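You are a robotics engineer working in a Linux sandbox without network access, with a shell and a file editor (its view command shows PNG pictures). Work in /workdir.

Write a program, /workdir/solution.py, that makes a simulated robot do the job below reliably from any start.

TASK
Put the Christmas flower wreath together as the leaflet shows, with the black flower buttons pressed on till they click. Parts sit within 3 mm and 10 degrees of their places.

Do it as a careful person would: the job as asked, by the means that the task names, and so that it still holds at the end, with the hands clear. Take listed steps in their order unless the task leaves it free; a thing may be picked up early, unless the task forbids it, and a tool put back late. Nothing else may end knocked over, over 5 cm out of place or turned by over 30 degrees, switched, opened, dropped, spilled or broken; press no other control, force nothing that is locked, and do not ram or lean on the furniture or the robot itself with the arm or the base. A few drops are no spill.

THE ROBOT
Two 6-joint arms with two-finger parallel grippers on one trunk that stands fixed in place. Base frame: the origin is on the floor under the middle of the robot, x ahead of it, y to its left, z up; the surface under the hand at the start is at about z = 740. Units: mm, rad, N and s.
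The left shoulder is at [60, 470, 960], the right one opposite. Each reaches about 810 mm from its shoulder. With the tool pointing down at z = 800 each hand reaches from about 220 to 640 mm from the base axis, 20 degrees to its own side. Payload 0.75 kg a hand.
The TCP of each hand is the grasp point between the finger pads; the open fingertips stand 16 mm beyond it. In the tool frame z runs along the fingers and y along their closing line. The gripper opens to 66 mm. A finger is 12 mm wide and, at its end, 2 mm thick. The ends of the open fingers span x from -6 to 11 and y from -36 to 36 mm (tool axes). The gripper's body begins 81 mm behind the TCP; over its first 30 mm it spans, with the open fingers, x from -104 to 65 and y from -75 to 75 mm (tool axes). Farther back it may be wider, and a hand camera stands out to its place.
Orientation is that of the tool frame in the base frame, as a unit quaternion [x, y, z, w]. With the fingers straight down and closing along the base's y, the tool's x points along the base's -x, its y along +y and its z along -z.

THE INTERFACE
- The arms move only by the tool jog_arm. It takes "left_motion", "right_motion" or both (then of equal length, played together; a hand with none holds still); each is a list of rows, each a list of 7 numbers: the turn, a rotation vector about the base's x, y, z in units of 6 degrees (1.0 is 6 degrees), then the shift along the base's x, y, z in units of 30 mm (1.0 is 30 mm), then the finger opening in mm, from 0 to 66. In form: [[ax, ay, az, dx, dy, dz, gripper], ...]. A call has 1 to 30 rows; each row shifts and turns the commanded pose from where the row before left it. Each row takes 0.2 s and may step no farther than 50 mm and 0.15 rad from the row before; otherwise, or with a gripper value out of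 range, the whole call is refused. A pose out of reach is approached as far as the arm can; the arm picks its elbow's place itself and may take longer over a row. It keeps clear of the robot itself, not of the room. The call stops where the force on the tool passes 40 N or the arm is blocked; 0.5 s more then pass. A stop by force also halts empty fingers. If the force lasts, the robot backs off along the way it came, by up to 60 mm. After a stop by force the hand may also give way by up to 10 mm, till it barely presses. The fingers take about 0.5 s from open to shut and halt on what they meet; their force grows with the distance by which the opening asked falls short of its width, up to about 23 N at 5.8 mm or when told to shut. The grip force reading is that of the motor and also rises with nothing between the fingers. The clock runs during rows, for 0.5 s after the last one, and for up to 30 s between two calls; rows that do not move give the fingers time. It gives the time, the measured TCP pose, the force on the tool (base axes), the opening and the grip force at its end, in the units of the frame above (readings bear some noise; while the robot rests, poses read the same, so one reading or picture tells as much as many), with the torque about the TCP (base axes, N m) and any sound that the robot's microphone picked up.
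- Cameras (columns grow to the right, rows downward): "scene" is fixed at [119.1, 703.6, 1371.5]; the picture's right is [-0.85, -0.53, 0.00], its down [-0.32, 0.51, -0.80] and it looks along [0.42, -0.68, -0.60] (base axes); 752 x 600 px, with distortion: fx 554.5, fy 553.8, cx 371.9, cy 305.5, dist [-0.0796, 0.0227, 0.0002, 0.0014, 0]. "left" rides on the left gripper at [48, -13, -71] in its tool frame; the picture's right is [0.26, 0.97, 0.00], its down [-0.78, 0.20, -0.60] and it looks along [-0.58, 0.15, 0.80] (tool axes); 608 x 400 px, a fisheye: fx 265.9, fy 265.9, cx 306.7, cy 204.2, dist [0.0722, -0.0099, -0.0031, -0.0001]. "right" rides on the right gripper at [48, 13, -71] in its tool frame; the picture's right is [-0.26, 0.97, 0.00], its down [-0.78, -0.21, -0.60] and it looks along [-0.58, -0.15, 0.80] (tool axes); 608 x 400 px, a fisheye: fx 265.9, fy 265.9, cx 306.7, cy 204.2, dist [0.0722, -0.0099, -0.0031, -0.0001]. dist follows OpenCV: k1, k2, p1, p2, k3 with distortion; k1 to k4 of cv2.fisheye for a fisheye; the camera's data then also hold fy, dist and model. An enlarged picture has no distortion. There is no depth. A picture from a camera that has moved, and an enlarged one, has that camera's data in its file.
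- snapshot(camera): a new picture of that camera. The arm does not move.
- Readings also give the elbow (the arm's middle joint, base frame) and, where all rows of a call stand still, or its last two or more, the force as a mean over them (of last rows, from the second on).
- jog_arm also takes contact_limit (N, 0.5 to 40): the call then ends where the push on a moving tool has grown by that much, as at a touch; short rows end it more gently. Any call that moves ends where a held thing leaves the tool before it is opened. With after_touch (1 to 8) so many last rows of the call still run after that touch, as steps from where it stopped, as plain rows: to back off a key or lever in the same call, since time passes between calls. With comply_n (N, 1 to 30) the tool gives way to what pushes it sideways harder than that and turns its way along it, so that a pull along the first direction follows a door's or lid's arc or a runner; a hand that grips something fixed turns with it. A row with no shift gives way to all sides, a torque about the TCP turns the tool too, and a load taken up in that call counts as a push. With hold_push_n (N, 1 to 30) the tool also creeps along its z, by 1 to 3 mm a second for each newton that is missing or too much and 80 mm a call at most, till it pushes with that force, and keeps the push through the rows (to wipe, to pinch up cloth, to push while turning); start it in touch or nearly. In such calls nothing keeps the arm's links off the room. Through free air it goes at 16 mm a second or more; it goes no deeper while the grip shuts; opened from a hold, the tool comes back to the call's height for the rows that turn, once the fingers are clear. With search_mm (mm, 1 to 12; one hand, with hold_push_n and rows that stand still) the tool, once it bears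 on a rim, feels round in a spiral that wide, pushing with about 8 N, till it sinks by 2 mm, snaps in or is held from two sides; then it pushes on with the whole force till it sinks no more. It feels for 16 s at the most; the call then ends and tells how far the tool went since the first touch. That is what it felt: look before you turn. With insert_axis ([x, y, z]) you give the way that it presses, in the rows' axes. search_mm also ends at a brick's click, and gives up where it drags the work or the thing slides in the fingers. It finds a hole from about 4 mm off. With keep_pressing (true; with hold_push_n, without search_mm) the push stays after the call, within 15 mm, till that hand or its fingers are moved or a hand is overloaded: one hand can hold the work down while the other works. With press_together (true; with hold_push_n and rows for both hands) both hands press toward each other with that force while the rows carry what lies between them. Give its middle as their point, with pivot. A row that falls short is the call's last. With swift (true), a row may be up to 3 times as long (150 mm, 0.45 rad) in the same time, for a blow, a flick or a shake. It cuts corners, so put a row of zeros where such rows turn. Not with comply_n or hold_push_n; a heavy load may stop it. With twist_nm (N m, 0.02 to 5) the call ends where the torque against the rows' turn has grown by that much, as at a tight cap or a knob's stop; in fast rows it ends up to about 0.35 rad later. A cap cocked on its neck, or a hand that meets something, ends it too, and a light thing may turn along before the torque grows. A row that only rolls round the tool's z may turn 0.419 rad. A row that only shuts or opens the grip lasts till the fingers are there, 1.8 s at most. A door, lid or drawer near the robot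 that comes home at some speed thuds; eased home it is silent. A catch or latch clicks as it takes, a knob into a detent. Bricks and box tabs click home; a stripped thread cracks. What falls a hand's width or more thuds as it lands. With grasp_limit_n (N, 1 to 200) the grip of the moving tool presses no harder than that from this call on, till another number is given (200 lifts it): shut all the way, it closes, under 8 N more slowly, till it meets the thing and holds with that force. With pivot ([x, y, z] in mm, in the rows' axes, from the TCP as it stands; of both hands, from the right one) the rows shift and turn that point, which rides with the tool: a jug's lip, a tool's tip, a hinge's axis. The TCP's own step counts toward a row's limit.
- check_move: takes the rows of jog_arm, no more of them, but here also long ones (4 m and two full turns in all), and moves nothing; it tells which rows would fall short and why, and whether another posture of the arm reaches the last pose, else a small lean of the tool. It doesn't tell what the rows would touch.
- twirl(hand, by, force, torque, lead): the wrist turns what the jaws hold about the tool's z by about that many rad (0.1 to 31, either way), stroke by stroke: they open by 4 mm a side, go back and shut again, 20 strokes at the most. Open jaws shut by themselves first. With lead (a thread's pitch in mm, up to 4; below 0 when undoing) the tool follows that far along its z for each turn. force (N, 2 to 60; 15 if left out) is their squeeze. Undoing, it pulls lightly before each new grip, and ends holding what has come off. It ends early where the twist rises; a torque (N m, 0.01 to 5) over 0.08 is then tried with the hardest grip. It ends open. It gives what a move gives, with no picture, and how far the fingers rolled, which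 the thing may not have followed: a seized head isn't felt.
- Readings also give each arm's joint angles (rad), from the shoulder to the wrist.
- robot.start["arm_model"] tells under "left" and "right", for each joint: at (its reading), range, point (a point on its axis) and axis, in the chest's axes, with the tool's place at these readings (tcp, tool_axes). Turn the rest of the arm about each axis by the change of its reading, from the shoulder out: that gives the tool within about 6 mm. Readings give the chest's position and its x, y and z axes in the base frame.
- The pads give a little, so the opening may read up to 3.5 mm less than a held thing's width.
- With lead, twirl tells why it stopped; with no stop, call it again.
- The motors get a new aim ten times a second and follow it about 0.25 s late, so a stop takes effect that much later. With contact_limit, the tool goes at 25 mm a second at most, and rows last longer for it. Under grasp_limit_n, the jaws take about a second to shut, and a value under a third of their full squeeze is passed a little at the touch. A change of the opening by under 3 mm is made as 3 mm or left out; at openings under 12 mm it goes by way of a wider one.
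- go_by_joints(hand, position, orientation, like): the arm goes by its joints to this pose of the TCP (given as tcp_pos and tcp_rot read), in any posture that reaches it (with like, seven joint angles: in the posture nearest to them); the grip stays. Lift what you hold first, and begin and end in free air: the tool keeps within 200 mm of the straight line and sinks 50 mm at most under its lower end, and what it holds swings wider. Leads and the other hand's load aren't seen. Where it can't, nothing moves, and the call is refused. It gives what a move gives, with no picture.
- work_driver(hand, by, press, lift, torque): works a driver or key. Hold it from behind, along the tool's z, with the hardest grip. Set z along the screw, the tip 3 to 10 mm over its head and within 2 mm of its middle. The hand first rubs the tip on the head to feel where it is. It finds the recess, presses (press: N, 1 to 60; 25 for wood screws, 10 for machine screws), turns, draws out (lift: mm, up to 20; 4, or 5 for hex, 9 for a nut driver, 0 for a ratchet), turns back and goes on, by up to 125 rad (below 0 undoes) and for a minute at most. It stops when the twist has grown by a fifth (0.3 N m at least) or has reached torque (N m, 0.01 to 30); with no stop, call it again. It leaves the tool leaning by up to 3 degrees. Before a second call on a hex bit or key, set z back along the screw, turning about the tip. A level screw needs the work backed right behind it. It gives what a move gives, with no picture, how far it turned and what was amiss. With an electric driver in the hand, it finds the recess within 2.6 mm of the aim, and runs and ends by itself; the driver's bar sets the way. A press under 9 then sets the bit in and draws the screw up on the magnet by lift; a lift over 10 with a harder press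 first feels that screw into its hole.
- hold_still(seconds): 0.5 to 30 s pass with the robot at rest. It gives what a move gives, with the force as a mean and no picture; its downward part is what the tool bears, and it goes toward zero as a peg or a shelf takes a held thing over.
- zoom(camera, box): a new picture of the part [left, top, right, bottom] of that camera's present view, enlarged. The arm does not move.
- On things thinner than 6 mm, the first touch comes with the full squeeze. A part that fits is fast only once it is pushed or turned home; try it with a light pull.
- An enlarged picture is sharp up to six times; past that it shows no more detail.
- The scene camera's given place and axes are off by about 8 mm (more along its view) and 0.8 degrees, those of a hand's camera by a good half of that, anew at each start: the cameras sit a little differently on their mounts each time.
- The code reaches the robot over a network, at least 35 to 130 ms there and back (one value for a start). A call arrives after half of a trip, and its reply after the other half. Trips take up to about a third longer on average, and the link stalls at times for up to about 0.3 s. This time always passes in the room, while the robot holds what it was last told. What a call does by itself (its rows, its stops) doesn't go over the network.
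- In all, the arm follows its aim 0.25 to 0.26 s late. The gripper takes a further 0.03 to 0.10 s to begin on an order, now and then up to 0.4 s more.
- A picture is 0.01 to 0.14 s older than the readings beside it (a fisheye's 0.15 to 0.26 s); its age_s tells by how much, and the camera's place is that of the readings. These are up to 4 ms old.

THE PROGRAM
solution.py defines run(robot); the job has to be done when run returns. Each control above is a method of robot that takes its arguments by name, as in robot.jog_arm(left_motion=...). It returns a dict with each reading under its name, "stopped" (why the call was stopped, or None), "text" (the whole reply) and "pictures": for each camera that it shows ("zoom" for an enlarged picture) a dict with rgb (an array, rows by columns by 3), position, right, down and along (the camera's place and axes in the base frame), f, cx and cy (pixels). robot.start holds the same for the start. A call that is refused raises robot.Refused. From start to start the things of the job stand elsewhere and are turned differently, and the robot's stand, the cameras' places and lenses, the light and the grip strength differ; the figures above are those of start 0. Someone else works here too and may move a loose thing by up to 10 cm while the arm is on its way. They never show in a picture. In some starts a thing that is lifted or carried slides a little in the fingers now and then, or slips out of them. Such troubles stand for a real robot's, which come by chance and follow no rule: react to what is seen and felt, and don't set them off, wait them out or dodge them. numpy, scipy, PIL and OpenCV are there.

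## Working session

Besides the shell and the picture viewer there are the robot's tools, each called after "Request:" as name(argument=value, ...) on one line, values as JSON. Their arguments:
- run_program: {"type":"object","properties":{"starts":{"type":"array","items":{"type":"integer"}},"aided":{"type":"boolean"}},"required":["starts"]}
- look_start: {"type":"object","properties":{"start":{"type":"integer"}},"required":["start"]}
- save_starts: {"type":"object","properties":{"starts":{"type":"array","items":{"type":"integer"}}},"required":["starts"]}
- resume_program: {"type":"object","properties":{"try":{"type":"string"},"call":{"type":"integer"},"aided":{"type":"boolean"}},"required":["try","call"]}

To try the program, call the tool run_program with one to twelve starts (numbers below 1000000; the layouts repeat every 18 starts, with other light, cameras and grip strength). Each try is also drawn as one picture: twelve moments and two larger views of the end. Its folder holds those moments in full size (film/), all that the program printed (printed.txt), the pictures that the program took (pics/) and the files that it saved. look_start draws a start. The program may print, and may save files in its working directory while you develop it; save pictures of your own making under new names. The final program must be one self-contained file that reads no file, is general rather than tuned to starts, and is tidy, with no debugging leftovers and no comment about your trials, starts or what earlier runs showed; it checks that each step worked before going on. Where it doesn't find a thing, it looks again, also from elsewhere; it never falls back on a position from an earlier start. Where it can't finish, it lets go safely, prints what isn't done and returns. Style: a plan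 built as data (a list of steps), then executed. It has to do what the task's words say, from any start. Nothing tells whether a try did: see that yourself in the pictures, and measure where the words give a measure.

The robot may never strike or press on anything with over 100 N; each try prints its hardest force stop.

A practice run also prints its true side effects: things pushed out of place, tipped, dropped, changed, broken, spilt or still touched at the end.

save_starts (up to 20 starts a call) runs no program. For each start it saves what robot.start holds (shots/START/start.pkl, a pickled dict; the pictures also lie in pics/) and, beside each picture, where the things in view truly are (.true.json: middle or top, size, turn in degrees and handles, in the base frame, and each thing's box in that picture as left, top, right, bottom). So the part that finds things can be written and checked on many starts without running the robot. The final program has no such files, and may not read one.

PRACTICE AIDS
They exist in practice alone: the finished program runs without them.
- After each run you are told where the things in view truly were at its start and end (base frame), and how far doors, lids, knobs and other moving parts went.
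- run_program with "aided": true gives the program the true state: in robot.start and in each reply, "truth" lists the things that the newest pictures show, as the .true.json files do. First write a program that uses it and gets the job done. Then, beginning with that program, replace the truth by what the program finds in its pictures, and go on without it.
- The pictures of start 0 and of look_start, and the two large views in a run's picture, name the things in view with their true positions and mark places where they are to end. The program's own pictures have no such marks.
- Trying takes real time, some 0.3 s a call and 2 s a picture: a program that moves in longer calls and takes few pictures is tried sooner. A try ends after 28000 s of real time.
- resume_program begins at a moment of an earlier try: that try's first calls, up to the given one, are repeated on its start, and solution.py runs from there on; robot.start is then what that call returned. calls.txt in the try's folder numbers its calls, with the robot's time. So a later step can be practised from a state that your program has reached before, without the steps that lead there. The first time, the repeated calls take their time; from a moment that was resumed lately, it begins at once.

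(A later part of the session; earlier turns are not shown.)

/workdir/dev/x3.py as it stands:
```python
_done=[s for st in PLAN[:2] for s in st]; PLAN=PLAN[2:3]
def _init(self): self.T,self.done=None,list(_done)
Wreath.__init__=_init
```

```bash
cd /workdir && cat src/50_arm* src/60_slide*
```

```text
# ---------------------------------------------------------------- the arms

TIPS = frame(np.diag([-1.0, 1.0, -1.0]), (4.5, 0, 16))      # the hand's frame in the tool's
WRIST = np.array([4.5, 0, 216.0])                           # the wrist's middle in the hand's frame
FINE_REACH, FULL_REACH, ROLL_LIMIT = 576.0, 588.0, radians(155)
OPEN, SHUT = 66.0, 0.0
RUN_UP = np.array([0, 0, 28, 0.03, 0.010, 0])              # outward, sideways, up, and the turns about these


class Level:
    """Learns, over the postures of an arm, how far the hand's read tilt and height are off."""

    def __init__(self):
        self.postures, self.errors, self.noise = np.zeros((0, 12)), np.zeros((0, 3)), np.zeros(0)
        self.weights = self.errors

    @staticmethod
    def posture(T):
        return np.r_[T[:3, 3] / 250, T[:3, :2].ravel() / 3, T[:3, 2] / 0.7]

    def likeness(self, postures):
        distance = ((postures[:, None] - self.postures) ** 2).sum(2)
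        return 0.06 ** 2 + 0.015 ** 2 * np.exp(-distance / 2) + 0.004 ** 2 * np.exp(-distance * 8)

    def learn(self, T, error, noise):
        self.postures = np.r_[self.postures[-199:], [self.posture(T)]]
        self.errors, self.noise = np.r_[self.errors[-199:], [error]], np.r_[self.noise[-199:], noise]
        self.weights = np.linalg.solve(self.likeness(self.postures) + np.diag(self.noise ** 2), self.errors)

    def error(self, T):
        return self.likeness(self.posture(T)[None])[0] @ self.weights


class Arm:
    """One arm with its camera. Poses are those of the hand's frame, with the level set right."""

    JOINTS = [0, 1, 3, 4, 5, 6]

    def __init__(self, robot, side):
        self.robot, self.side = robot, side
        start = robot.start
        model = start["arm_model"][side]
        chest = frame(np.transpose(start["chest axes"]), start["chest position"])
        axes = np.array(model["axis"])[self.JOINTS] @ chest[:3, :3].T
        self.axes = axes / norm(axes, axis=1)[:, None]
        self.pivots = apply(chest, np.array(model["point"])[self.JOINTS])
        self.zero = np.array(model["at"])[self.JOINTS]
        tool = frame(Rotation.from_matrix(np.transpose(model["tool_axes"])).as_matrix(), model["tcp"])
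        self.home = chest @ tool @ TIPS
        self.shoulder = np.r_[self.pivots[0, :2], self.pivots[1, 2]]
        self.level, self.twist, self.sounds = Level(), 0.0, []
        self.take(start)
        self.aim, self.aim_known = self.reading, False
        self.sides, self.miss = np.zeros(6), np.zeros(6)
        self.opening = OPEN
        self.lens = self.mount = None

    def take(self, reply):
        self.reply = reply
        turn = Rotation.from_quat(reply[self.side + "_tcp_rot"]).as_matrix()
        self.reading = frame(turn, reply[self.side + "_tcp_pos"]) @ TIPS
        self.joints = self.solve(self.reading, np.array(reply[self.side + "_joint angles"])[self.JOINTS])
        self.gap = reply[self.side + "_finger_gap"]
        self.sounds += re.findall("snap|click|pop", str(reply.get("heard")))
        if reply.get("heard"): note('HEARD',reply["heard"])  #DEV

    # Kinematics

    def forward(self, joints):
        """The hand's pose and its change with each joint."""
        T, axes, pivots = np.eye(4), [], []
        for axis, pivot, angle in zip(self.axes, self.pivots, joints - self.zero):
            axes.append(T[:3, :3] @ axis)
            pivots.append(apply(T, pivot))
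            R = rot(axis * angle)
            T = T @ frame(R, pivot - R @ pivot)
        T = T @ self.home
        return T, np.c_[np.cross(axes, T[:3, 3] - pivots), axes].T

    def solve(self, goal, joints):
        for _ in range(30):
            T, J = self.forward(joints)
            step = np.linalg.lstsq(J, offset(goal, T), rcond=1e-7)[0]
            joints = joints + step / max(1, abs(step).max() / 0.3)
            if abs(step).max() < 1e-4:
                break
        return joints

    def bearing(self, place):
        return np.arctan2(place[..., 1] - self.shoulder[1], place[..., 0] - self.shoulder[0])

    def roll(self, T):
        return wrap(heading(T) - self.bearing(T[:3, 3]))

    def stretch(self, T):
        return norm(apply(self.as_read(T), WRIST) - self.shoulder)

    def reaches(self, T, limit=FULL_REACH):
        return 230 < self.stretch(T) < limit and abs(self.roll(T)) < ROLL_LIMIT

    def correction(self, reading):
        tilt_x, tilt_y, height = self.level.error(reading)
        tilt = rot(UP * self.bearing(reading[:3, 3])) @ (tilt_x, tilt_y, 0)
        return np.r_[UP * height, rotvec(rot(UP * self.twist) @ rot(tilt))]

    def as_read(self, T):
        return moved(T, -self.correction(moved(T, -self.correction(T))))

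    @property
    def pose(self):
        return moved(self.reading, self.correction(self.reading))

    # Moving

    def sweep(self, start, goal, pace):
        """Poses from start to goal, in steps of pace mm, swinging about the shoulder."""
        def polar(T):
            return np.r_[norm(T[:2, 3] - self.shoulder[:2]), self.bearing(T[:3, 3]), T[2, 3],
                         self.roll(T), lean(T)]
        a, b = polar(start), polar(goal)
        turn = norm(np.r_[b[1] - a[1] + b[3] - a[3], b[4:] - a[4:]])
        count = int(max(norm(goal[:3, 3] - start[:3, 3]) / pace, turn / min(0.12, pace / 100))) + 1
        return [frame(rot(p[4:]) @ rot(UP * (p[1] + p[3])), np.r_[self.shoulder[:2] + p[0] * unit(p[1]), p[2]])
                for p in np.linspace(a, b, count + 1)[1:]]

    def lead(self, joints):
        """How far each joint's aim has to lie beyond the joint, against its sag and friction."""
        sag = np.array([-1, max(-15.5 - 24 * joints[1], -29), -6, 0, 0, 0])
        friction = np.array([2.8, 14.7 + 9.5 * joints[1], 6.5, 2.7, 3.3, 3])
        return (sag + self.sides * friction) / 1000

    def jog(self, aims, rest=0, **options):
        """Sends aims, then rest still rows. Tells whether they all ran."""
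        rows = []
        for aim in aims:
            step = offset(aim @ inv(TIPS), self.aim @ inv(TIPS))
            parts = int(max(norm(step[:3]) / 48, norm(step[3:]) / 0.145)) + 1
            rows += [np.r_[step[3:] / radians(6), step[:3] / 30] / parts] * parts
            self.aim = aim
        rows = [[*map(float, row), float(self.opening)] for row in rows + [np.zeros(6)] * rest]
        for first in range(0, len(rows), 30):
            self.take(self.robot.jog_arm(**{self.side + "_motion": rows[first:first + 30]}, **options))
            if self.reply["stopped"] or any("out of reach" in key for key in self.reply):
                self.lose_aim()
                return False
        return True

    def lose_aim(self):
        self.sides, self.aim_known = np.zeros(6), False
        self.aim = self.forward(self.joints + self.lead(self.joints))[0]

    def regain_aim(self):
        """In free air: gives the arm an absolute aim, where a stop has shifted the old one."""
        if self.aim_known:
            return
        self.sides, self.miss = np.zeros(6), np.zeros(6)
        aim = self.forward(self.joints + self.lead(self.joints))[0]
        tool = aim @ inv(TIPS)
        try:
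            self.take(self.robot.go_by_joints(
                hand=self.side, position=tool[:3, 3].tolist(), like=list(self.reply[self.side + "_joint angles"]),
                orientation=Rotation.from_matrix(tool[:3, :3]).as_quat().tolist()))
            self.aim, self.aim_known = aim, not self.reply["stopped"]
        except self.robot.Refused:
            self.lose_aim()

    def trace(self, readings):
        """Drives the hand through read poses, one a row, leading each joint the way it turns."""
        aims, last = [], self.joints
        for T in readings:
            joints = self.solve(T, last)
            self.sides = np.where(abs(joints - last) > 3e-4, np.sign(joints - last), self.sides)
            aims.append(self.forward(joints + self.lead(joints))[0])
            last = joints
        return self.jog(aims, rest=1)

    def move(self, *goals, pace=25):
        stops = [self.reading, *map(self.as_read, goals)]
        return self.trace([T for a, b in zip(stops, stops[1:]) for T in self.sweep(a, b, pace)])

    def land(self, goal, tolerance, point=(0, 0, 0)):
        """Comes straight down on a pose until a point of the hand is within the tolerance.

        The joints stick and jump on small corrections, so each try is a new, eased descent in
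        which the hand also rights itself and all joints keep sliding.
        """
        at = pose(*point)
        wanted = self.as_read(goal) @ at
        radial = np.kron(np.eye(2), rot(UP * self.bearing(wanted[:3, 3])))
        for _ in range(5):
            aim = moved(wanted, -radial @ self.miss)
            descent = [moved(aim, radial @ RUN_UP * k) @ inv(at) for k in (1, 1, 0.72, 0.46, 0.25, 0.1, 0.02, 0)]
            if not self.trace(self.sweep(self.reading, descent[0], 20) + descent[1:]):
                raise Trouble("the hand was stopped on its way down")
            error = offset(self.reading @ at, wanted)
            self.miss += 0.4 * radial.T @ error
            note('land',(radial.T@error)*[1,1,1,1e3,1e3,1e3],self.miss*[1,1,1,1e3,1e3,1e3])  #DEV
            if norm(error[:2]) < tolerance and abs(error[2]) < 0.5 + tolerance and norm(error[3:]) < 0.025:
                return

    def push(self, depth):
        """Lowers the aim, which presses on what the hand bears on. Gives the force read upward."""
        self.jog([raised(self.aim, -depth)], rest=1)
        return self.reply[self.side + "_wrist_force"][2]

    def grip(self, opening):
        self.opening = opening
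        self.jog([], rest=3)

    # Looking

    def look(self, at=None, radius=None):
        """A new picture: the whole view, or that around a point enlarged."""
        if at is None:
            picture = self.robot.snapshot(camera=self.side)["pictures"][self.side]
        else:
            self.lens.T = self.pose @ self.mount
            half = np.clip(self.lens.f * radius / norm(at - self.lens.T[:3, 3]), 35, 170)
            size = np.array(self.lens.mask.shape[::-1])
            middle = np.clip(self.lens.project(np.asarray(at)), half, size - half)
            box = np.r_[middle - half, middle + half].tolist()
            picture = self.robot.zoom(camera=self.side, box=box)["pictures"]["zoom"]
        return View(picture, self.pose @ self.mount).without(finger_bodies(self.gap), self.pose)

    def calibrate(self):
        """Finds where the camera sits on the hand, from the open fingers in its picture."""
        self.grip(OPEN)
        picture = self.robot.snapshot(camera=self.side)["pictures"][self.side]
        axes = Rotation.from_matrix(np.c_[picture["right"], picture["down"], picture["along"]])
        self.lens = View(picture, inv(self.reading) @ frame(axes.as_matrix(), picture["position"]))
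        fits = [fit(lambda eye: finger_edges(self.gap, eye), pose(x, y), [self.lens], (4, 3, 2) + FINE,
                    (8, 8, 8, 0.008, 0.008, 0.008)) for x in (-6, 0, 6) for y in (-4, 4)]
        best = max(fits, key=lambda f: f.quality)
        self.mount = inv(best.T) @ self.lens.T
        return best.quality

    def learn_level(self, found, height, views=()):
        """Learns from a thing that lies level at a known height; gives its pose anew."""
        before, tilt = self.pose, -lean(found.T)
        level = moved(before, np.r_[0, 0, 0, tilt]) @ inv(before) @ found.T
        error = self.level.error(self.reading) + np.r_[
            (rot(-UP * (self.bearing(before[:3, 3]) + self.twist)) @ tilt)[:2], height - level[2, 3]]
        self.level.learn(self.reading, error, 0.002 + max(found.doubt[3:5]))
        change = self.pose @ inv(before)
        for view in views:
            view.T = change @ view.T
        return change @ found.T

    def learn_twist(self, sightings):
        """Learns how far the read heading is off, from (hand, ring) places of a ring at rest."""
        hands, rings = (np.array(sightings) @ (1, 1j)).T
        arms, scatter = rings - hands - np.mean(rings - hands), rings - rings.mean()
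        twist = -(scatter * arms.conj()).imag.sum() / ((abs(arms) ** 2).sum() + 50 ** 2)
        note('twist',np.degrees(self.twist),np.degrees(twist),abs(scatter + 1j * twist * arms))  #DEV
        if abs(scatter + 1j * twist * arms).max() < 8:
            self.twist += twist

    def vantage(self, place, distance):
        """A hand pose from which the camera looks at a place as steeply as the arm allows."""
        yaw = self.bearing(place)
        for slant in radians(np.arange(0, 60, 5)):
            T = pose(yaw=yaw, pitch=radians(17) - slant)
            eye = place + distance * np.r_[-np.sin(slant) * unit(yaw), np.cos(slant)]
            T[:3, 3] = eye - T[:3, :3] @ (-43.5, 0, 87)
            if self.stretch(T) < FINE_REACH:
                return T
        return self.vantage(place - np.r_[40 * unit(yaw), 0], distance)


def hand_points(opening):
    """Points on the fingers, the camera and the underside of the gripper's body."""
    fingers = [finger_point(opening, side, far, outer, height) for side in (1, -1) for far in (0, 1)
               for outer in (0, 1) for height in (0, 6, 14, 25, 40, 55, 70)]
    knuckles = [(-23, side * (opening / 2 + y), 58) for side in (1, -1) for y in (7, 17, 28)]
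    camera = [(x, y, 74) for x in (-66, -50, -34) for y in range(-32, 33, 16)]
    body = [(x, y, 95) for x in range(-60, 109, 21) for y in range(-75, 76, 25)]
    return np.vstack([fingers, knuckles, camera, body])


def clearance(points, posts):
    """The least distance from points to upright cylinders (x, y, radius, top)."""
    posts = np.reshape(posts, (-1, 4))
    beside = norm(points[:, None, :2] - posts[:, :2], axis=2) - posts[:, 2]
    return np.maximum(beside, points[:, 2:] - posts[:, 3]).min(initial=100)


# ---------------------------------------------------------------- planning slides of the ring

BAND_GRIPS = [pose(yaw=radians(at + peg)) @ pose(RING_MIDDLE, 0, -9, side * pi / 2)
              for peg in range(0, 360, 90) for at in (25, 65) for side in (1, -1)]
BOW_CORNERS = np.array([(146, -29), (146, 0), (146, 29), (130, -29), (130, 29)]) @ (1, 1j)


def flat(T):
    return complex(T[0, 3], T[1, 3])


class Floor:
    """A map of the bare table around a place. Places on it are complex numbers."""

    STEP, HALF = 2.0, 360

    def __init__(self, centre):
        self.points = grid(centre, self.HALF, TABLE + 2, self.STEP)
        self.places = self.points[..., :2] @ (1, 1j)
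        self.seen, self.edges = np.zeros(self.places.shape, bool), np.zeros(self.places.shape, bool)
        self.distance = None

    def add(self, view):
        seen, edges = clutter(view, self.points)
        self.seen |= seen
        self.edges |= edges

    def close(self, trusted=False):
        """Ends the survey: what was not seen counts as taken, unless it is trusted or a thin gap."""
        labels, _ = ndimage.label(self.edges, np.ones((3, 3)))
        solid = self.edges & (np.bincount(labels.ravel()) > 10)[labels]
        unseen = ndimage.binary_opening(~(self.seen | trusted), iterations=4, border_value=1)
        self.distance = ndimage.distance_transform_edt(np.pad(~(solid | unseen), 1))[1:-1, 1:-1] * self.STEP

    def room(self, places):
        index = (places - self.places[0, 0]) / self.STEP
        return self.distance[tuple(np.clip(np.round(part).astype(int), 0, len(self.places) - 1)
                                   for part in (index.imag, index.real))]

    def room_for_ring(self, centres, yaws):
        bow = centres[..., None] + np.exp(1j * yaws)[..., None] * BOW_CORNERS
        return np.minimum(self.room(centres) - RING_OUTER, self.room(bow).min(-1))


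def plan_slide(floor, wreath, arms, seats, reach):
    """The best next straight slide of the ring to bring seats within reach of the first arm.

    Gives the arm, its grip on the band and the ring's new pose as seen from the old one,
    or None where no slide helps.
    """
    centre, yaw = flat(wreath.T), heading(wreath.T)
    ticks, turns = np.arange(-27, 28) * 8.0, np.arange(-12, 12) * pi / 12
    x, y, turn = np.meshgrid(ticks, ticks, turns, indexing="ij")
    shift, here = x + 1j * y, (27, 27, 12)
    room = floor.room_for_ring(centre + shift, yaw + turn)
    margin = min(7, room[here] - 1)
    free, toll = room >= margin, 0.5 + 0.06 * np.maximum(16 - room, 0)

    places = (centre + shift)[..., None] + np.exp(1j * (yaw + turn))[..., None] * [flat(s) for s in seats]
    beyond = abs(places - complex(*arms[0].shoulder[:2])) - reach
    count = (beyond < 0).sum(-1)
    worth = 16 * count + np.clip(-beyond, 0, 25).sum(-1) / 10 + 0.15 * np.minimum(room, 25)
    cost = np.where(free & (count > 0), -worth, np.inf)
    for _ in range(70):
        nearby = np.min([np.roll(cost, way, axis) for axis in range(3) for way in (1, -1)], 0)
        cost = np.where(free, np.minimum(cost, nearby + toll), np.inf)

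    enough = -worth[here] - 8 if count[here] else cost[here]
    better = (cost < min(enough, cost[here])) & (abs(turn) < radians(125))
    effort = cost + 0.02 * abs(shift) + 0.8 * abs(turn) - 2 * (cost == -worth)
    shift, turn, effort = shift[better], turn[better], effort[better]
    along = np.linspace(0, 1, 13)
    centres, yaws = centre + shift[:, None] * along, yaw + turn[:, None] * along
    room = floor.room_for_ring(centres, yaws)
    effort = np.where(room.min(1) >= margin - 1, effort + 0.2 * np.maximum(16 - room[:, -1], 0), np.inf)

    best, least = None, np.inf
    for arm, grip in ((arm, grip) for arm in arms for grip in BAND_GRIPS):
        if not len(effort) or clearance(apply(grip, hand_points(OPEN)), wreath.posts()) < 1:
            continue
        outward = np.exp(1j * yaws) * flat(grip)
        hand = centres + outward - complex(*arm.shoulder[:2])
        roll = wrap(yaws + heading(grip) - np.angle(hand))
        finger = floor.room(centres + outward * (1 + 37 / RING_MIDDLE))[:, [0, -1]]
        possible = ((abs(hand) < FULL_REACH - 12) & (abs(roll) < ROLL_LIMIT - 0.1)).all(1) & (finger > 4).all(1)
        total = np.where(possible, effort + 4 * (arm is not arms[0]) + abs(hand).max(1) / 60, np.inf)
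        k = total.argmin()
        if total[k] < least:
            local = shift[k] * np.exp(-1j * yaw)
            best, least = (arm, grip, (local.real, local.imag, turn[k])), total[k]
    note('plan',cost[here],count[here],margin,len(effort),least,best and best[0].side,np.array(best[2] if best else 0))  #DEV
    return best
```

```bash
cd /workdir && sed -n 1,420p src/70_job*
```

```text
# ---------------------------------------------------------------- the job

@dataclass(frozen=True, eq=False)
class Step:
    kind: Kind
    seat: np.ndarray        # the part's pose on the ring
    entry: float            # height of the peg or cup that it goes over
    colour: str = None


def on_pegs(kind, height, turn=0.0, colours=(None,) * 4):
    return [Step(kind, pose(yaw=k * pi / 2) @ pose(RING_MIDDLE, 0, height, turn), PEG_HEIGHT, colour)
            for k, colour in enumerate(colours)]


def on_cups(kind, height):
    return [Step(kind, pose(yaw=(k + 0.5) * pi / 2) @ pose(RING_MIDDLE, 0, height), CUP_HEIGHT) for k in range(4)]


# The leaflet's stages in their order; pegs count anticlockwise from the bow.
PLAN = [
    on_pegs(LEAF, 0, radians(50)),
    on_pegs(FLOWER, 8, colours=("pink", "orange", "teal", "yellow")),
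    on_pegs(BUTTON, 16),
    on_cups(COLLAR, 0),
    on_cups(CANDLE, 0),
]
SIDE = {LEAF: "left", FLOWER: "left", BUTTON: "left", COLLAR: "right", CANDLE: "right"}
LOOKOUTS = {
    "left": [(430, 380), (570, 300), (540, 120), (340, 200), (520, 520), (330, 520), (680, 200), (680, 430)],
    "right": [(400, -270), (520, -230), (470, -400), (340, -120), (560, -80), (320, -420)],
}
PATIENCE = 3
RING_LOOKOUTS = [(460, 20), (350, 100), (540, 100), (520, -100), (350, -80)]


class Bench:
    """Both arms, the wreath and the loose parts as last seen."""

    def __init__(self, robot):
        self.robot = robot
        self.arms = {side: Arm(robot, side) for side in ("left", "right")}
        self.arm = None
        self.wreath, self.parts = Wreath(), []
        self.held = None        # the part in the hand, with its pose in the hand's frame
        self.leaflets = {}      # as each arm sees it
        self.stands = []        # where parts have been taken from their boards
        self.rubble = []        # low things around the part that is being picked

    # Getting about

    def obstacles(self, but=None):
        posts = [post for part in self.parts if part is not but for post in part.kind.posts(part.T)]
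        if self.arm in self.leaflets:
            posts += self.leaflets[self.arm].posts()
        return posts + ([] if self.wreath.T is None else self.wreath.posts(self.wreath.T))

    def travel(self, goal):
        """Goes to a pose by way of the lowest height that clears everything."""
        arm, start = self.arm, self.arm.pose
        points = hand_points(arm.opening)
        if self.held:
            points = np.vstack([points] + [apply(self.held.T, body[::6]) for body in self.held.kind.bodies()])
        posts = [post for post in self.obstacles() if post[3] > TABLE + 60]
        hang = -min(apply(T, points)[:, 2].min() - T[2, 3] for T in (start, goal))
        for height in TABLE + hang + np.array([55, 80, 100, 125, 160]):
            a, b = (raised(T, max(height - T[2, 3], 0)) for T in (start, goal))
            if min(clearance(apply(T, points), posts) for T in arm.sweep(a, b, 20)) > 18:
                break
        if not arm.aim_known:
            arm.move(a)
            arm.regain_aim()
        if not arm.move(a, b, goal):
            raise Trouble("the arm was stopped on its way")

    def park(self):
        self.travel(pose(300, self.arm.shoulder[1], 985))

    def use(self, arm):
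        if self.arm not in (None, arm):
            self.park()
        self.arm = arm

    def view_of(self, place, distance=340):
        goal = self.arm.vantage(np.r_[place[:2], TABLE], distance)
        self.travel(goal)
        return self.arm.look()

    def prepare(self):
        for arm in self.arms.values():
            self.use(arm)
            for y in (arm.shoulder[1], 0.6 * arm.shoulder[1], 0.3 * arm.shoulder[1]):
                self.travel(pose(330, y, 985))
                if arm.calibrate() > 0.7:
                    break
            else:
                raise Trouble(f"the {arm.side} camera does not show the fingers")
        for side in ("right", "left"):
            self.use(self.arms[side])
            self.find_ring()
            self.leaflets[self.arm] = Leaflet([self.view_of(self.wreath.T[:2, 3] + (90, y)) for y in (-60, 60)])
            for place in LOOKOUTS[side][:2]:
                self.take_stock(self.view_of(place), place, [k for k in SIDE if SIDE[k] == side])

    # The ring

    def note_ring(self, found, view):
        self.wreath.T = self.arm.learn_level(found, RING_TOP, [view])

    def find_ring(self):
        """Finds the ring from high up; the first time, also its bow."""
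        known = self.wreath.T is not None
        places = [self.wreath.T[:2, 3], *RING_LOOKOUTS] if known else RING_LOOKOUTS
        for place in places:
            view = self.view_of(place)
            found = self.wreath.search(view, place, 200)
            if not found:
                continue
            turn = bow_turn(view, found.T)
            if known or turn is not None:
                found.T = found.T @ (np.eye(4) if turn is None else turn)
                self.note_ring(found, view)
                return view
        raise Trouble("the ring is not to be seen")

    def see_ring(self, view, doubt):
        """Follows the ring in a close view; tells how far it lay from where it was expected."""
        before = self.wreath.T
        if self.held:
            view = view.without(self.held.kind.bodies(), self.arm.pose @ self.held.T)
        found = self.wreath.track(view, doubt)
        if not found and doubt < 2:
            found = self.wreath.track(view, 6)
        if found:
            self.note_ring(found, view)
        else:
            self.find_ring()
        return apart(before, self.wreath.T) if found else np.inf

    def survey_floor(self):
        """Maps the bare table around the ring from several sides."""
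        views, sightings = [], []
        centre = self.wreath.T[:2, 3]
        for distance, angle in ((130, 2 * pi / 3), (200, 0.3), (130, -2 * pi / 3), (60, pi)):
            view = self.view_of(centre - distance * unit(self.arm.bearing(centre) + angle), 360)
            found = self.wreath.search(view, centre, 120)
            if found:
                self.note_ring(found, view)
                views.append((view, self.wreath.T))
                sightings.append((self.arm.pose[:2, 3], self.wreath.T[:2, 3]))
        if len(views) < 2:
            raise Trouble("the table around the ring is not to be seen")
        before = self.arm.pose
        self.arm.learn_twist(sightings)
        ring = self.wreath.T = self.arm.pose @ inv(before) @ self.wreath.T
        level = pose(*ring[:2, 3], RING_TOP, heading(ring))
        floor = Floor(ring[:2, 3])
        for view, seen_at in views:
            view.T = level @ inv(seen_at) @ view.T
            floor.add(view.without(self.wreath.bodies(), level))
        bow = apply(level, (130, 0, 0))[:2] @ (1, 1j)
        floor.close((abs(floor.places - flat(ring)) < RING_OUTER + 22) | (abs(floor.places - bow) < 50))
        dev_floor(floor,level)  #DEV
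        return floor

    def slide_ring(self, grip, slide):
        """Takes the band between the fingers and slides the ring over the table."""
        arm, wreath = self.arm, self.wreath
        arm.opening = OPEN
        self.travel(raised(wreath.T @ grip, 55))
        if self.see_ring(arm.look(), 8) > 20 or not arm.reaches(wreath.T @ grip):
            raise Trouble("the ring has been moved")
        arm.land(wreath.T @ grip, 2)
        arm.grip(SHUT)
        note('band gap',arm.gap)  #DEV
        if abs(arm.gap - (RING_OUTER - RING_INNER - 1.5)) > 3.5:
            raise Trouble("the fingers missed the ring")
        start, (x, y, turn) = upright(wreath.T), slide
        pieces = int(max(np.hypot(x, y) / 70, abs(turn) / radians(25))) + 1
        lag = np.zeros(6)
        for piece in range(pieces + 1):
            hold = inv(upright(wreath.T)) @ arm.pose
            marks = [start @ pose(k * x, k * y, 0.5, k * turn)
                     for k in np.minimum((piece + np.array([0.33, 0.67, 1])) / pieces, 1)]
            path = [moved(mark @ hold, lag) for mark in marks]
            if not all(map(arm.reaches, path)) or abs(wrap(heading(hold) - heading(grip))) > radians(18):
                break
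            arm.move(*path, pace=12)
            wreath.T = arm.pose @ inv(hold)
            note('slid',ps(wreath.T),ps(marks[-1])[[0,1,5]],arm.gap)  #DEV
            found = wreath.track(arm.look(), 8)
            if not found:
                break
            wreath.T = found.T
            lag[:2] = np.clip(lag[:2] + 0.7 * offset(marks[-1], wreath.T)[:2], -6, 6)
            if piece == pieces - 1 and apart(marks[-1], wreath.T) < 3:
                break
        self.let_go(OPEN, 55)
        self.see_ring(arm.look(), 8)

    def in_reach(self, steps, arm, spare=0):
        """The steps whose seats the arm reaches, the nearest first."""
        def distance(step):
            return norm((self.wreath.T @ step.seat)[:2, 3] - arm.shoulder[:2])
        return sorted((s for s in steps if distance(s) < seat_reach(s.kind) + spare), key=distance)

    def bring_ring(self, steps, arm):
        """Slides and turns the ring until the arm reaches as many of the seats as it can."""
        self.use(arm)
        floor = self.survey_floor()
        arms = [arm] + [other for other in self.arms.values() if other is not arm]
        for _ in range(6):
            plan = plan_slide(floor, self.wreath, arms, [s.seat for s in steps], seat_reach(steps[0].kind))
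            if plan is None:
                break
            mover, grip, slide = plan
            if mover is not arm:
                self.use(mover)
                self.find_ring()
            self.slide_ring(grip, slide)
            if mover is not arm:
                self.use(arm)
                self.find_ring()

    # Loose parts

    def take_stock(self, view, place, kinds, half=260):
        leaflet = self.leaflets[self.arm]
        view = view.without(leaflet.bodies(), leaflet.T)
        for kind in kinds:
            for part in find_parts(view, kind, place, half, kind.rests[0], 30 if kind is BUTTON else 8):
                if not self.is_on_wreath(part):
                    self.parts = [p for p in self.parts if p.kind is not kind or apart(p.T, part.T) > 22] + [part]

    def is_on_wreath(self, part):
        seats = [s.seat for s in self.wreath.done if s.kind is part.kind]
        if part.kind is BUTTON:
            seats += [s.seat for s in on_cups(CANDLE, 0) + self.wreath.done]
        return any(apart(self.wreath.T @ seat, part.T) < 18 for seat in seats)

    def source(self, step):
        """A loose part for a step; the arm looks about where none is known."""
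        def known():
            return [p for p in self.parts if p.kind is step.kind and p.colour == step.colour]
        side = SIDE[step.kind]
        for place in LOOKOUTS[side]:
            if known():
                break
            self.use(self.arms[side])
            self.take_stock(self.view_of(place), place, [step.kind])
        if not known():
            raise Trouble(f"no loose {step.kind.name} is to be seen")
        return min(known(), key=lambda p: norm(p.T[:2, 3] - self.arms[side].shoulder[:2]))

    def best_pose(self, poses, opening, but=None, reach=FINE_REACH, ground=TABLE):
        """Of several hand poses, one that is in reach, clear of things and easy on the wrist."""
        arm, points = self.arm, hand_points(opening)
        posts = np.array(self.obstacles(but) + (self.rubble if but else []))

        def cost(T):
            near = posts[norm(posts[:, :2] - T[:2, 3], axis=1) < 220]
            room = clearance(apply(T, points), near)
            return (2 * max(0, 6 - room) + 100 * (room < -1) + abs(arm.roll(T)) + 6 * norm(lean(T))
                    + max(0, arm.stretch(T) - 545) / 12)
        costs = [(cost(T), k) for k, T in enumerate(poses) if arm.reaches(T, reach)]
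        note('pose cost',min(costs,default=(999.,))[0],len(costs))  #DEV
        return poses[min(costs)[1]] if costs and min(costs)[0] < 100 else None

    def choose_grip(self, part):
        """A hand pose on a part, and by how much to pitch it if it has to be set down anew first."""
        for grips, pitch in grip_choices(part):
            hand = self.best_pose(grips, opening_for(part.kind), part, FULL_REACH - 4)
            if hand is not None:
                return hand, pitch
        self.parts.remove(part)
        raise Trouble(f"the {part.kind.name} is out of reach")

    def close_view(self, kind, T):
        return self.arm.look(kind.middle(T), 20) if kind is BUTTON else self.arm.look()

    def see_part(self, part, half):
        """Finds a part anew near its last place, and what lies around it."""
        arm, kind, view = self.arm, part.kind, self.arm.look()
        place = kind.middle(part.T)
        for z in (place[2] - kind.height / 2, *kind.rests):
            near = [p for p in find_parts(view, kind, place, half, z, 3)
                    if p.colour == part.colour and not self.is_on_wreath(p)]
            if near:
                break
        else:
            self.parts.remove(part)
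            raise Trouble(f"the {kind.name} is not where it was")
        T = min(near, key=lambda p: norm(p.T[:2, 3] - place[:2])).T
        found = button_pose(self.close_view(kind, T), kind.middle(T)) if kind is BUTTON else refit(kind, T, [view], 6)
        note('see',ps(found.T),found.quality,found.doubt)  #DEV
        if found.quality < kind.least:
            self.parts.remove(part)
            raise Trouble(f"what looked like a {kind.name} is none")
        if kind.symmetry and abs(found.T[2, 3] - kind.rests[0]) < 7 and norm(lean(found.T)) < 0.06:
            found.T = arm.learn_level(found, kind.rests[0], [view])
        part.T = settled(found.T)
        if kind is BUTTON:
            points = grid(kind.middle(part.T), 36, kind.middle(part.T)[2] - 4, 0.8)
            edges = clutter(view.without([BUTTON_BODY * 1.15], part.T), points)[1]
            self.rubble = [(x, y, 0, z + 5) for x, y, z in points[edges][::5]]

    def see_held(self, view, doubt):
        """Measures how the held part sits in the hand."""
        arm, held = self.arm, self.held
        if held.kind is BUTTON:
            view = self.close_view(BUTTON, arm.pose @ held.T)
        for wider in (doubt, 6):
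            found = refit(held.kind, arm.pose @ held.T, [view], wider)
            note('held',ps(inv(arm.pose)@found.T),found.quality,'gap',arm.gap)  #DEV
            if found.quality > held.kind.least * 0.9 and arm.gap > 5:
                held.T = inv(arm.pose) @ found.T
                return
        raise Trouble(f"the {held.kind.name} is not in the hand")

    def pick(self, part):
        """Picks a part up. Gives None if it is held ready to mount, else the pitch to set it down with."""
        arm, kind = self.arm, part.kind
        arm.opening, self.rubble = opening_for(kind), []
        hand, pitch = self.choose_grip(part)
        for _ in range(3):
            self.travel(raised(hand, part.T[2, 3] + kind.height + 40 - hand[2, 3]))
            self.see_part(part, 25)
            hand, pitch = self.choose_grip(part)
            if apart(hand, arm.pose) < 14 and norm(offset(hand, arm.pose)[3:]) < 0.4:
                break
        grip = inv(part.T) @ hand
        for _ in range(3):
            arm.land(part.T @ grip, 1.2)
            found = refit(kind, part.T, [self.close_view(kind, part.T)], 3)
            error = offset(found.T @ grip, arm.pose)
            note('at grip',error[:3],np.degrees(error[3:]),found.quality)  #DEV
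            if found.quality < kind.least * 0.9:
                raise Trouble(f"the {kind.name} is not between the fingers")
            part.T = settled(found.T)
            if norm(error[:2]) < 2 and abs(error[2]) < 1.5:
                break
        arm.grip(SHUT)
        note('gap',arm.gap)  #DEV
        if not -4.5 < arm.gap - kind.width < 2:
            raise Trouble(f"the fingers missed the {kind.name}")
        self.parts.remove(part)
        self.taken_from = part.T
        if kind.symmetry and part.T[2, 3] > kind.rests[0] - 3:
            self.stands.append(part.T[:2, 3])
        self.held = Part(kind, inv(arm.pose) @ part.T, part.colour)
        arm.move(raised(arm.pose, 20), raised(arm.pose, 35), pace=8)
        return pitch

    def let_go(self, opening, rise):
        self.arm.grip(opening)
        self.held = None
        self.arm.move(raised(self.arm.pose, rise), pace=12)

    def free_spot(self):
        """A bare place on the board, between the stands that this arm has emptied."""
        shoulder = self.arm.shoulder[:2]
        stands = [s for s in self.stands if s[1] * shoulder[1] > 0]
        middle = np.mean(stands, 0)
        floor = Floor(middle)
        for place in (middle, middle - 60 * unit(self.arm.bearing(middle))):
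            floor.add(self.view_of(place, 280).without([BUTTON_BODY], self.arm.pose @ self.held.T))
        floor.close()
        spots = np.array([a + k * (b - a) for a in stands for b in stands for k in (0.2, 0.35, 0.5)])
        worth = np.minimum(floor.room(spots @ (1, 1j)), 26) - abs(norm(spots - shoulder, axis=1) - 370) / 20
        note('spot',spots[worth.argmax()],worth.max())  #DEV
        return spots[worth.argmax()]

    def set_down(self, spot, pitch):
        """Puts the held button on the board, pitched so that it tips over the way it should."""
        arm, held = self.arm, self.held
        was = rot(-UP * heading(arm.pose)) @ arm.pose[:3, :3]
        tilt = pose(pitch=np.arctan2(was[0, 2], was[2, 2]) + pitch)
        middle, body = held.kind.middle(tilt @ held.T), apply(tilt @ held.T, BUTTON_BODY)
        shift = pose(-middle[0], -middle[1], BOARD + 1 - body[:, 2].min())
        hand = self.best_pose([pose(*spot) @ turn @ shift @ tilt for turn in held.kind.turns()], OPEN / 2)
        if hand is None:
            raise Trouble("there is no room to set the button down")
        self.travel(raised(hand, 30))
        arm.land(hand, 1.0)
        self.parts.append(Part(held.kind, pose(*spot, BOARD)))
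        self.let_go(OPEN / 2, 40)

    def hand_at(self, step):
        """The hand's poses that put the held part on a seat."""
        return [self.wreath.T @ step.seat @ turn @ inv(self.held.T) for turn in step.kind.turns()]

    def place(self, step):
        arm, kind = self.arm, step.kind
        rise = step.entry - step.seat[2, 3]

        def goal():
            return min(self.hand_at(step), key=lambda T: abs(wrap(heading(T) - heading(hand))))

        def observe(doubt):
            view = arm.look()
            self.see_held(view, doubt)
            return self.see_ring(view, doubt)

        def misfit():
            observe(1)
            error = offset(arm.pose @ self.held.T, goal() @ self.held.T)
            note('misfit',rot(-UP*heading(arm.pose))@error[:3],np.degrees(error[3:]))  #DEV
            return error

        for _ in range(3):
            hand = self.best_pose(self.hand_at(step), kind.width + 8, reach=FULL_REACH - 4)
            if hand is None:
                raise Trouble("the seat is out of reach")
            self.travel(raised(hand, rise + 28))
            if observe(6) < 15:
                break
        else:
            raise Trouble("the ring does not stay in sight")
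        for attempt in range(5):
```

```bash
cd /workdir && sed -n '421,$p' src/70_job*; cat dev/tail.py dev/x4.py dev/build.sh dev/stage.sh
```

```text
            for _ in range(3):
                arm.land(raised(goal(), rise + 2.5), 0.6, self.held.T[:3, 3])
                error = misfit()
                if norm(error[:2]) < 0.8 and norm(error[3:]) < 0.04:
                    break
            arm.move(raised(arm.pose, -error[2] - 1.5), pace=4)
            height = misfit()[2]
            if kind is BUTTON and height < 5:
                if self.press():
                    break
                misfit()  #DEV
            elif height < 1.2 or kind is CANDLE:
                break
            arm.move(raised(goal(), rise + 5), pace=8)
        else:
            raise Trouble(f"the {kind.name} does not go on")
        self.let_go(kind.width + 10, max(35, kind.height - kind.grips[0][2, 3] + 12))
        self.check(step)

    def press(self):
        """Presses down harder and harder until it clicks, then takes the push back."""
        arm, depth = self.arm, 0
        arm.sounds.clear()
        while depth < 60 and not arm.sounds:
            force = arm.push(2.5)
            depth += 2.5
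            note('push',depth,force,ps(arm.pose))  #DEV
            if force > 33 or arm.reply["stopped"]:
                break
        if not arm.reply["stopped"]:
            arm.push(-depth)
        return bool(arm.sounds) and arm.sounds[-1] != "pop"

    def check(self, step):
        view = self.arm.look()
        self.wreath.done.append(step)
        self.see_ring(view, 1.5)
        seat = self.wreath.T @ step.seat
        found = refit(step.kind, seat, [self.close_view(BUTTON, seat) if step.kind is BUTTON else view], 3)
        error = inv(seat) @ found.T
        note('CHECK',step.kind.name,ps(error),found.quality)  #DEV

    def advance(self, todo):
        """Mounts one of the parts that are still to go on."""
        arm = self.arms[SIDE[todo[0].kind]]
        if self.arm is not arm:
            self.use(arm)
            self.find_ring()
        if not self.in_reach(todo, arm, 12):
            self.bring_ring(todo, arm)
        if not self.in_reach(todo, arm, 12):
            raise Trouble("the ring cannot be brought within reach")
        step = self.in_reach(todo, arm, 12)[0]
        note('STEP',step.kind.name,step.colour,ps(step.seat))  #DEV
        for _ in range(5):
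            part = self.source(step)
            pitch = self.pick(part)
            if pitch is None:
                return self.place(step)
            self.set_down(self.free_spot(), pitch)
        raise Trouble(f"the {step.kind.name} will not stand up")

    def put_back(self):
        arm, held = self.arm, self.held
        self.travel(raised(self.taken_from @ inv(held.T), 35))
        arm.land(raised(self.taken_from @ inv(held.T), 1), 1)
        self.parts.append(Part(held.kind, self.taken_from, held.colour))
        self.let_go(opening_for(held.kind), 35)

    def recover(self):
        """Gets the hand empty and clear after a trouble, and finds the ring anew."""
        arm = self.arm
        if self.held and arm.gap > 5:
            arm.move(raised(arm.pose, 40), pace=8)
            self.put_back()
        else:
            self.let_go(min(max(arm.opening, arm.gap + 14), OPEN), 40 * (arm.pose[2, 3] < TABLE + 120))
        self.find_ring()

    def work_through(self, stage):
        troubles = 0
        while todo := [step for step in stage if step not in self.wreath.done]:
            try:
                self.advance(todo)
            except Trouble as trouble:
                note('TROUBLE',trouble)  #DEV
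                troubles += 1
                if troubles > PATIENCE:
                    raise
                self.recover()


def settled(T):
    """A pose as it is at rest on a level ground: standing, lying or on its head."""
    if abs(T[2, 2]) > 0.7:
        return upright(T) if T[2, 2] > 0 else pose(*T[:3, 3], pitch=pi)
    return pose(*T[:3, 3], np.arctan2(T[1, 2], T[0, 2]), pi / 2)


def grip_choices(part):
    """Sets of hand poses on a part, the best first, each with the pitch that the part then needs.

    A pitch of None means that the part can be mounted from that grip. A button that is far off
    is first brought near; one that lies, or stands on its head, is tipped up a quarter turn at a time.
    """
    kind, T = part.kind, part.T

    def standing(slants):
        return [T @ turn @ grip @ pose(pitch=-radians(slant))
                for turn in kind.turns() for grip in kind.grips for slant in slants]

    def tipped(yaws, pitches):
        return [pose(*apply(T, UP * 6), yaw, radians(pitch)) @ pose(z=-2.5) for yaw in yaws for pitch in pitches]

    if T[2, 2] > 0.7:
        yield standing(kind.slants), None
        if kind is BUTTON:
            yield standing((15, 30, 42)), 0.0
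        return
    head = np.arctan2(T[1, 2], T[0, 2])
    fore, back = ([head], [head + pi]) if T[2, 2] > -0.7 else [np.arange(24) * pi / 12] * 2
    for first, last in ((33, 30), (22, 36)):
        yield tipped(back, [-first]), radians(first + min(last, 33))
        yield tipped(fore, [min(first, 30)]), -radians(min(first, 30) + max(last, 35))
    yield tipped([*fore, *back], (0, -15, 15, -30, 30, -42)), 0.0


def seat_reach(kind):
    return 548 + WRIST[2] * np.sin(radians(kind.slants[0]))


def opening_for(kind):
    return min(kind.width + (12 if kind is BUTTON else 16), OPEN)


def run(robot):
    bench = Bench(robot)
    bench.prepare()
    for stage in PLAN:
        bench.work_through(stage)
    bench.park()


# ================= development only
import pickle, time, traceback
class Recorder:
    def __init__(s, robot):
        s.r=robot; s.start=robot.start; s.Refused=robot.Refused; s.log=[]; s.n=0
        s.first=s.strip(robot.start)
    def strip(s, reply):
        r=dict(reply)
        if r.get('pictures'): r['pictures']={k:{a:b for a,b in p.items() if a!='rgb'} for k,p in r['pictures'].items()}
        return r
    def __getattr__(s, name):
        def call(**k):
            s.n+=1
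            try: reply=getattr(s.r,name)(**k)
            except s.Refused as e:
                s.log.append((name,k,str(e))); note('REFUSED',name,e); raise
            s.log.append((name,k,s.strip(reply))); s.t=reply.get('time_s',s.__dict__.get('t',0))
            if reply.get('stopped') or any('out of reach' in a for a in reply): note('STOP',name,reply['stopped'],[a for a in reply if 'reach' in a])
            return reply
        return call
REC=None; NOTES=[]
def note(*a):
    s=' '.join(np.array2string(x,precision=2,suppress_small=True,max_line_width=200) if isinstance(x,np.ndarray) else '%.2f'%x if isinstance(x,float) else str(x) for x in a)
    s='[%d %.0f] '%(REC.n,REC.__dict__.get('t',0))+s if REC else s
    NOTES.append(s)
    if ECHO: print(s)
ECHO=False
def ps(T): return np.r_[T[:3,3],np.degrees(np.r_[lean(T)[:2],heading(T)])]
_run=run
def run(robot):
    global REC
    REC=Recorder(robot); t0=time.process_time()
    try: _run(REC)
    except Exception:
        note(traceback.format_exc()); print(traceback.format_exc()[-600:])
    finally:
        note('cpu',time.process_time()-t0)
        if not ECHO:
            pickle.dump((REC.first,REC.log),open('log.pkl','wb')); open('notes.txt','w').write('\n'.join(NOTES)+'\n')
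def dev_floor(floor,T):
    im=np.dstack([np.where(floor.seen,255,150)]*3).astype(np.uint8); im[floor.distance==0]=(0,0,200); im[floor.edges]=0
    cv2.circle(im,(180,180),61,(0,160,0)); cv2.imwrite(('/workdir/pics/' if ECHO else '')+'floor%03d.png'%REC.n,im[::-1])
def run(robot):
    b=Bench(robot); b.prepare(); a=b.arm
    b.stands=[p.T[:2,3] for p in b.parts if p.kind in(LEAF,FLOWER)]
    b.take_stock(b.view_of((540,120)),(540,120),[BUTTON]); b.take_stock(b.view_of((340,200)),(340,200),[BUTTON])
    a.opening=28
    for p in [p for p in b.parts if p.kind is BUTTON and 100<p.T[1,3]<420]:
        note('BUTTON',ps(p.T)); T=b.choose_grip(p)[0]
        b.travel(raised(T,50)); b.see_part(p,25); T,pitch=b.choose_grip(p); note('grip',ps(T),pitch,len(b.rubble))
    b.use(b.arms['right']); b.find_ring(); a=b.arm
    for p in [p for p in b.parts if p.kind is CANDLE][:2]:
        note('CANDLE',ps(p.T)); p.T=pose(*p.T[:2,3],748); T=b.choose_grip(p)[0]
        b.travel(raised(T,85)); a.look(); a.look(apply(p.T,(0,0,50)),60)
    b.park()
#!/bin/bash
# build.sh [experiment]  -> solution.py with dev tail ; build.sh final -> clean
cd /workdir
if [ "$1" = final ]; then cat src/*.py | grep -v '#DEV' > solution.py; else cat src/*.py ${1:+dev/$1.py} dev/tail.py > solution.py; fi
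python3 -m py_compile solution.py && wc -l solution.py
#!/bin/bash
# stage.sh a b : build with PLAN[a:b], earlier stages taken as done
cd /workdir
cat > dev/x3.py <<EOF
_done=[s for st in PLAN[:$1] for s in st]; PLAN=PLAN[$1:$2]
def _init(self): self.T,self.done=None,list(_done)
Wreath.__init__=_init
$3
EOF
dev/build.sh x3
```

```bash
cd /workdir && cat runs/024_start15/notes.txt | tail -30; cat dev/pp.py dev/t5.py dev/rp.py; ls runs/024_start15 runs/024_start15/pics | head -60; cat shots/15/pics/*scene*.true.json | head -c 3000
```

```text
[32 51] found flower yellow [537.21 332.16 754.07   0.02   0.06  24.94] 0.66
[32 51] found button None [576.7  395.7  743.75  -0.09  -0.15  -0.  ] 0.94
[32 51] found button None [475.85 591.56 742.49   0.09  -0.01   0.  ] 1.00
[32 51] found button None [452.22 460.01 740.88   0.17  -0.05   0.  ] 1.00
[34 54] colour 232.5 180.5 73.5 0.672956
[34 54] found flower yellow [533.78 331.48 752.44  -0.04   0.18  24.57] 0.76
[34 54] colour 251.0 184.0 194.0 -0.1754386
[34 54] found flower pink [525.48 461.3  752.09   0.05   0.05  21.95] 0.70
[34 54] found flower teal [452.43 392.13 750.26  -0.11  -0.04  -0.16] 0.80
[34 54] colour 245.0 143.0 77.5 0.39104477
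[34 54] found flower orange [444.35 519.88 753.93   0.23   0.07  47.32] 0.64
[34 54] found button None [573.88 394.27 742.58   0.19   0.02   0.  ] 0.95
[34 54] found button None [448.02 457.86 747.64  -0.04  -0.01  -0.  ] 1.00
[36 58] found button None [569.31 394.57 745.92   0.07   0.04   0.  ] 0.98
[38 60] found button None [568.64 401.06 745.08   0.02   0.02  -0.  ] 0.83
[38 60] found button None [279.63 289.55 735.88   0.25   0.13   0.  ] 1.00
[38 60] BUTTON [568.64 401.06 745.08   0.02   0.02  -0.  ]
[38 60] pose cost 0.13 20
[40 65] Traceback (most recent call last):
  File "solution.py", line 1744, in run
    try: _run(REC)
         ~~~~^^^^^
  File "solution.py", line 1704, in run
    b.travel(raised(T,50)); b.see_part(p,25); T,pitch=b.choose_grip(p); note('grip',ps(T),pitch,len(b.rubble))
                            ~~~~~~~~~~^^^^^^
  File "solution.py", line 1428, in see_part
    raise Trouble(f"the {kind.name} is not where it was")
<run_path>.Trouble: the button is not where it was

[40 65] cpu 5.07
"pictures of a run by my call numbers: pp.py run n n n ... (crop: env C=x0,y0,x1,y1)"
import sys; sys.path.insert(0,'/workdir/dev')
from rp import *
import plt
def files(d):
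    r=Replay(d); k=0; F={}
    for i,(n,kw,rep) in enumerate(r.log):
        if not isinstance(rep,str) and rep.get('pictures'): F[i+1]=r.files[k]; k+=1
    return F
if __name__=='__main__':
    F=files(sys.argv[1]); ims=[]; c=[int(x) for x in os.environ.get('C','0,0,608,400').split(',')]; k=float(os.environ.get('K',1))
    for n in map(int,sys.argv[2:]):
        n=max(i for i in F if i<=n); im=cv2.imread(F[n]); im=im[c[1]:c[3],c[0]:c[2]] if im.shape[:2]==(400,608) else cv2.resize(im,(c[2]-c[0],c[3]-c[1]),interpolation=cv2.INTER_AREA)
        im=cv2.resize(im,None,fx=k,fy=k,interpolation=cv2.INTER_CUBIC); cv2.putText(im,str(n),(3,15),0,0.55,(255,0,255),2); ims.append(im)
    cv2.imwrite('/workdir/pics/a.png',plt.tile(ims,max(1,min(len(ims),int(1560//ims[0].shape[1])))))
import sys; sys.path.insert(0,'/workdir/dev')
from rp import *
import plt,solution as S
from solution import *
def state(d,upto,side='left',cal=None):
    "arm and views by call number (no level correction)"
    r=Replay(d); arms={s:Arm(r,s) for s in('left','right')}; V={}
    while r.i<min(len(r.log),upto):
        n,k,rep=r.log[r.i]
        if n in('snapshot','zoom'):
            a=arms[k['camera']]
            if a.lens is None: a.grip=lambda o:None; a.calibrate()
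            else:
                p=getattr(r,n)()['pictures']; p=p.get('zoom') or p[k['camera']]
                V[r.i]=(a.pose,a.gap,View(p,a.pose@a.mount).without(finger_bodies(a.gap),a.pose))
        else:
            r.i+=1
            if not isinstance(rep,str):
                for a in arms.values(): a.take(rep)
    return arms,V
"replay helpers"
import pickle,cv2,numpy as np,glob,sys,os
sys.path[:0]=['/workdir','/workdir/dev']
class End(BaseException): pass
class Refused(Exception): pass
def load(d):
    first,log=pickle.load(open(f'/workdir/runs/{d}/log.pkl','rb')); return first,log
def pic(f,meta):
    p=dict(meta); p['rgb']=cv2.imread(f)[:,:,::-1].copy(); return p
class Replay:
    Refused=Refused
    def __init__(s,d,stop=None,base=0):
        s.d=d; s.start,s.log=load(d); s.i=0; s.stop=stop or len(s.log); s.k=0
        n=sum(len(r.get('pictures') or ()) for _,_,r in s.log if not isinstance(r,str))
        s.files=sorted(glob.glob(f'/workdir/runs/{d}/pics/*.png'),key=lambda f:int(os.path.basename(f).split('_')[0]))[-n:]
    def __getattr__(s,name):
        def call(**k):
            if s.i>=s.stop: raise End()
            n,kk,r=s.log[s.i]; s.i+=1
            if n!=name: print('DIVERGED at',s.i,n,name); raise End()
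            if isinstance(r,str): raise Refused(r)
            r=dict(r)
            if r.get('pictures'): r['pictures']={c:pic(s.files[s.k],m) for c,m in r['pictures'].items()}; s.k+=1
            return r
        return call
def draw(S,v,model,T,im=None,k=1,col=(255,0,255)):
    if im is None: im=cv2.resize(v.rgb[:,:,::-1],None,fx=k,fy=k,interpolation=cv2.INTER_CUBIC)
    E=model(S.apply(S.inv(T),v.T[:3,3])); uv=v.project(S.apply(T,E[:,:3])); ok=(E[:,12]>0)&v.shows(uv)
    for u in (uv[ok]+.5)*k-.5: cv2.circle(im,(int(u[0]*16),int(u[1]*16)),11,col,-1,cv2.LINE_AA,4)
    return im
runs/024_start15:
calls.txt
film
film.png
log.pkl
notes.txt
pics
printed.txt
solution.py

runs/024_start15/pics:
000_left.json
000_left.png
000_right.json
000_right.png
000_scene.json
000_scene.png
006_left.json
006_left.png
013_right.json
013_right.png
016_right.json
016_right.png
018_right.json
018_right.png
021_right.json
021_right.png
023_right.json
023_right.png
026_right.json
026_right.png
028_right.json
028_right.png
032_left.json
032_left.png
035_left.json
035_left.png
037_left.json
037_left.png
040_left.json
040_left.png
042_left.json
042_left.png
045_left.json
045_left.png
047_left.json
047_left.png
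050_left.json
050_left.png
{"time_s": 0.0, "things": [{"name": "wreath ring", "centre": [438.0, 117.0, 759.0], "size": [245.0, 267.0, 37.0], "yaw": -177.0, "tilt": 0, "foot_top_z": [740.0, 777.0], "box": [293, 277, 399, 392]}, {"name": "wooden leaf pair", "centre": [358.0, 517.0, 760.0], "size": [77.0, 26.0, 8.0], "yaw": -178.0, "tilt": 0, "foot_top_z": [756.0, 764.0], "box": [250, 504, 283, 530]}, {"name": "pink wooden flower", "centre": [530.0, 461.0, 760.0], "size": [47.0, 48.0, 8.0], "yaw": 92.0, "tilt": 0, "foot_top_z": [756.0, 764.0], "box": [203, 429, 228, 453]}, {"name": "holly collar", "centre": [358.0, -123.0, 761.0], "size": [59.0, 51.0, 10.0], "yaw": 109.0, "tilt": 0, "foot_top_z": [756.0, 766.0], "box": [428, 253, 445, 277]}, {"name": "red battery candle", "centre": [537.0, -122.0, 794.0], "size": [21.0, 21.0, 93.0], "yaw": 79.0, "tilt": 0, "foot_top_z": [748.0, 841.0], "box": [362, 210, 372, 232]}, {"name": "wooden leaf pair", "centre": [361.0, 453.0, 760.0], "size": [77.0, 26.0, 8.0], "yaw": -178.0, "tilt": 0, "foot_top_z": [756.0, 764.0], "box": [268, 475, 301, 500]}, {"name": "orange wooden flower", "centre": [451.0, 522.0, 760.0], "size": [47.0, 48.0, 8.0], "yaw": 117.0, "tilt": 0, "foot_top_z": [756.0, 764.0], "box": [214, 478, 239, 504]}, {"name": "holly collar", "centre": [340.0, -221.0, 761.0], "size": [59.0, 51.0, 10.0], "yaw": 109.0, "tilt": 0, "foot_top_z": [756.0, 766.0], "box": [448, 226, 473, 249]}, {"name": "red battery candle", "centre": [526.0, -177.0, 794.0], "size": [21.0, 21.0, 93.0], "yaw": 79.0, "tilt": 0, "foot_top_z": [748.0, 841.0], "box": [379, 194, 388, 218]}, {"name": "wooden leaf pair", "centre": [363.0, 389.0, 760.0], "size": [77.0, 26.0, 8.0], "yaw": -178.0, "tilt": 0, "foot_top_z": [756.0, 764.0], "box": [286, 447, 318, 471]},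 {"name": "teal wooden flower", "centre": [456.0, 394.0, 760.0], "size": [47.0, 48.0, 8.0], "yaw": 142.0, "tilt": 0, "foot_top_z": [756.0, 764.0], "box": [252, 422, 275, 447]}, {"name": "holly collar", "centre": [447.0, -140.0, 761.0], "size": [59.0, 51.0, 10.0], "yaw": 109.0, "tilt": 0, "foot_top_z": [756.0, 766.0], "box": [392, 230, 415, 249]}, {"name": "red battery candle", "centre": [516.0, -232.0, 794.0], "size": [21.0, 21.0, 93.0], "yaw": 79.0, "tilt": 0, "foot_top_z": [748.0, 841.0], "box": [395, 180, 405, 203]}, {"name": "wooden leaf pair", "centre": [365.0, 325.0, 760.0], "size": [77.0, 26.0, 8.0], "yaw": -178.0, "tilt": 0, "foot_top_z": [756.0, 764.0], "box": [303, 420, 335, 443]}, {"name": "yellow wooden flower", "centre": [534.0, 332.0, 760.0], "size": [47.0, 48.0, 8.0], "yaw": 167.0, "tilt": 0, "foot_top_z": [756.0, 764.0], "box": [239, 377, 262, 400]}, {"name": "holly collar", "centre": [428.0, -238.0, 761.0], "size": [59.0, 51.0, 10.0], "yaw": 109.0, "tilt": 0, "foot_top_z": [756.0, 766.0], "box": [420, 203, 443, 225]}]}
```

```bash
cd /workdir && K=2 python3 dev/pp.py 024_start15 40
```

```text
(no output)
```

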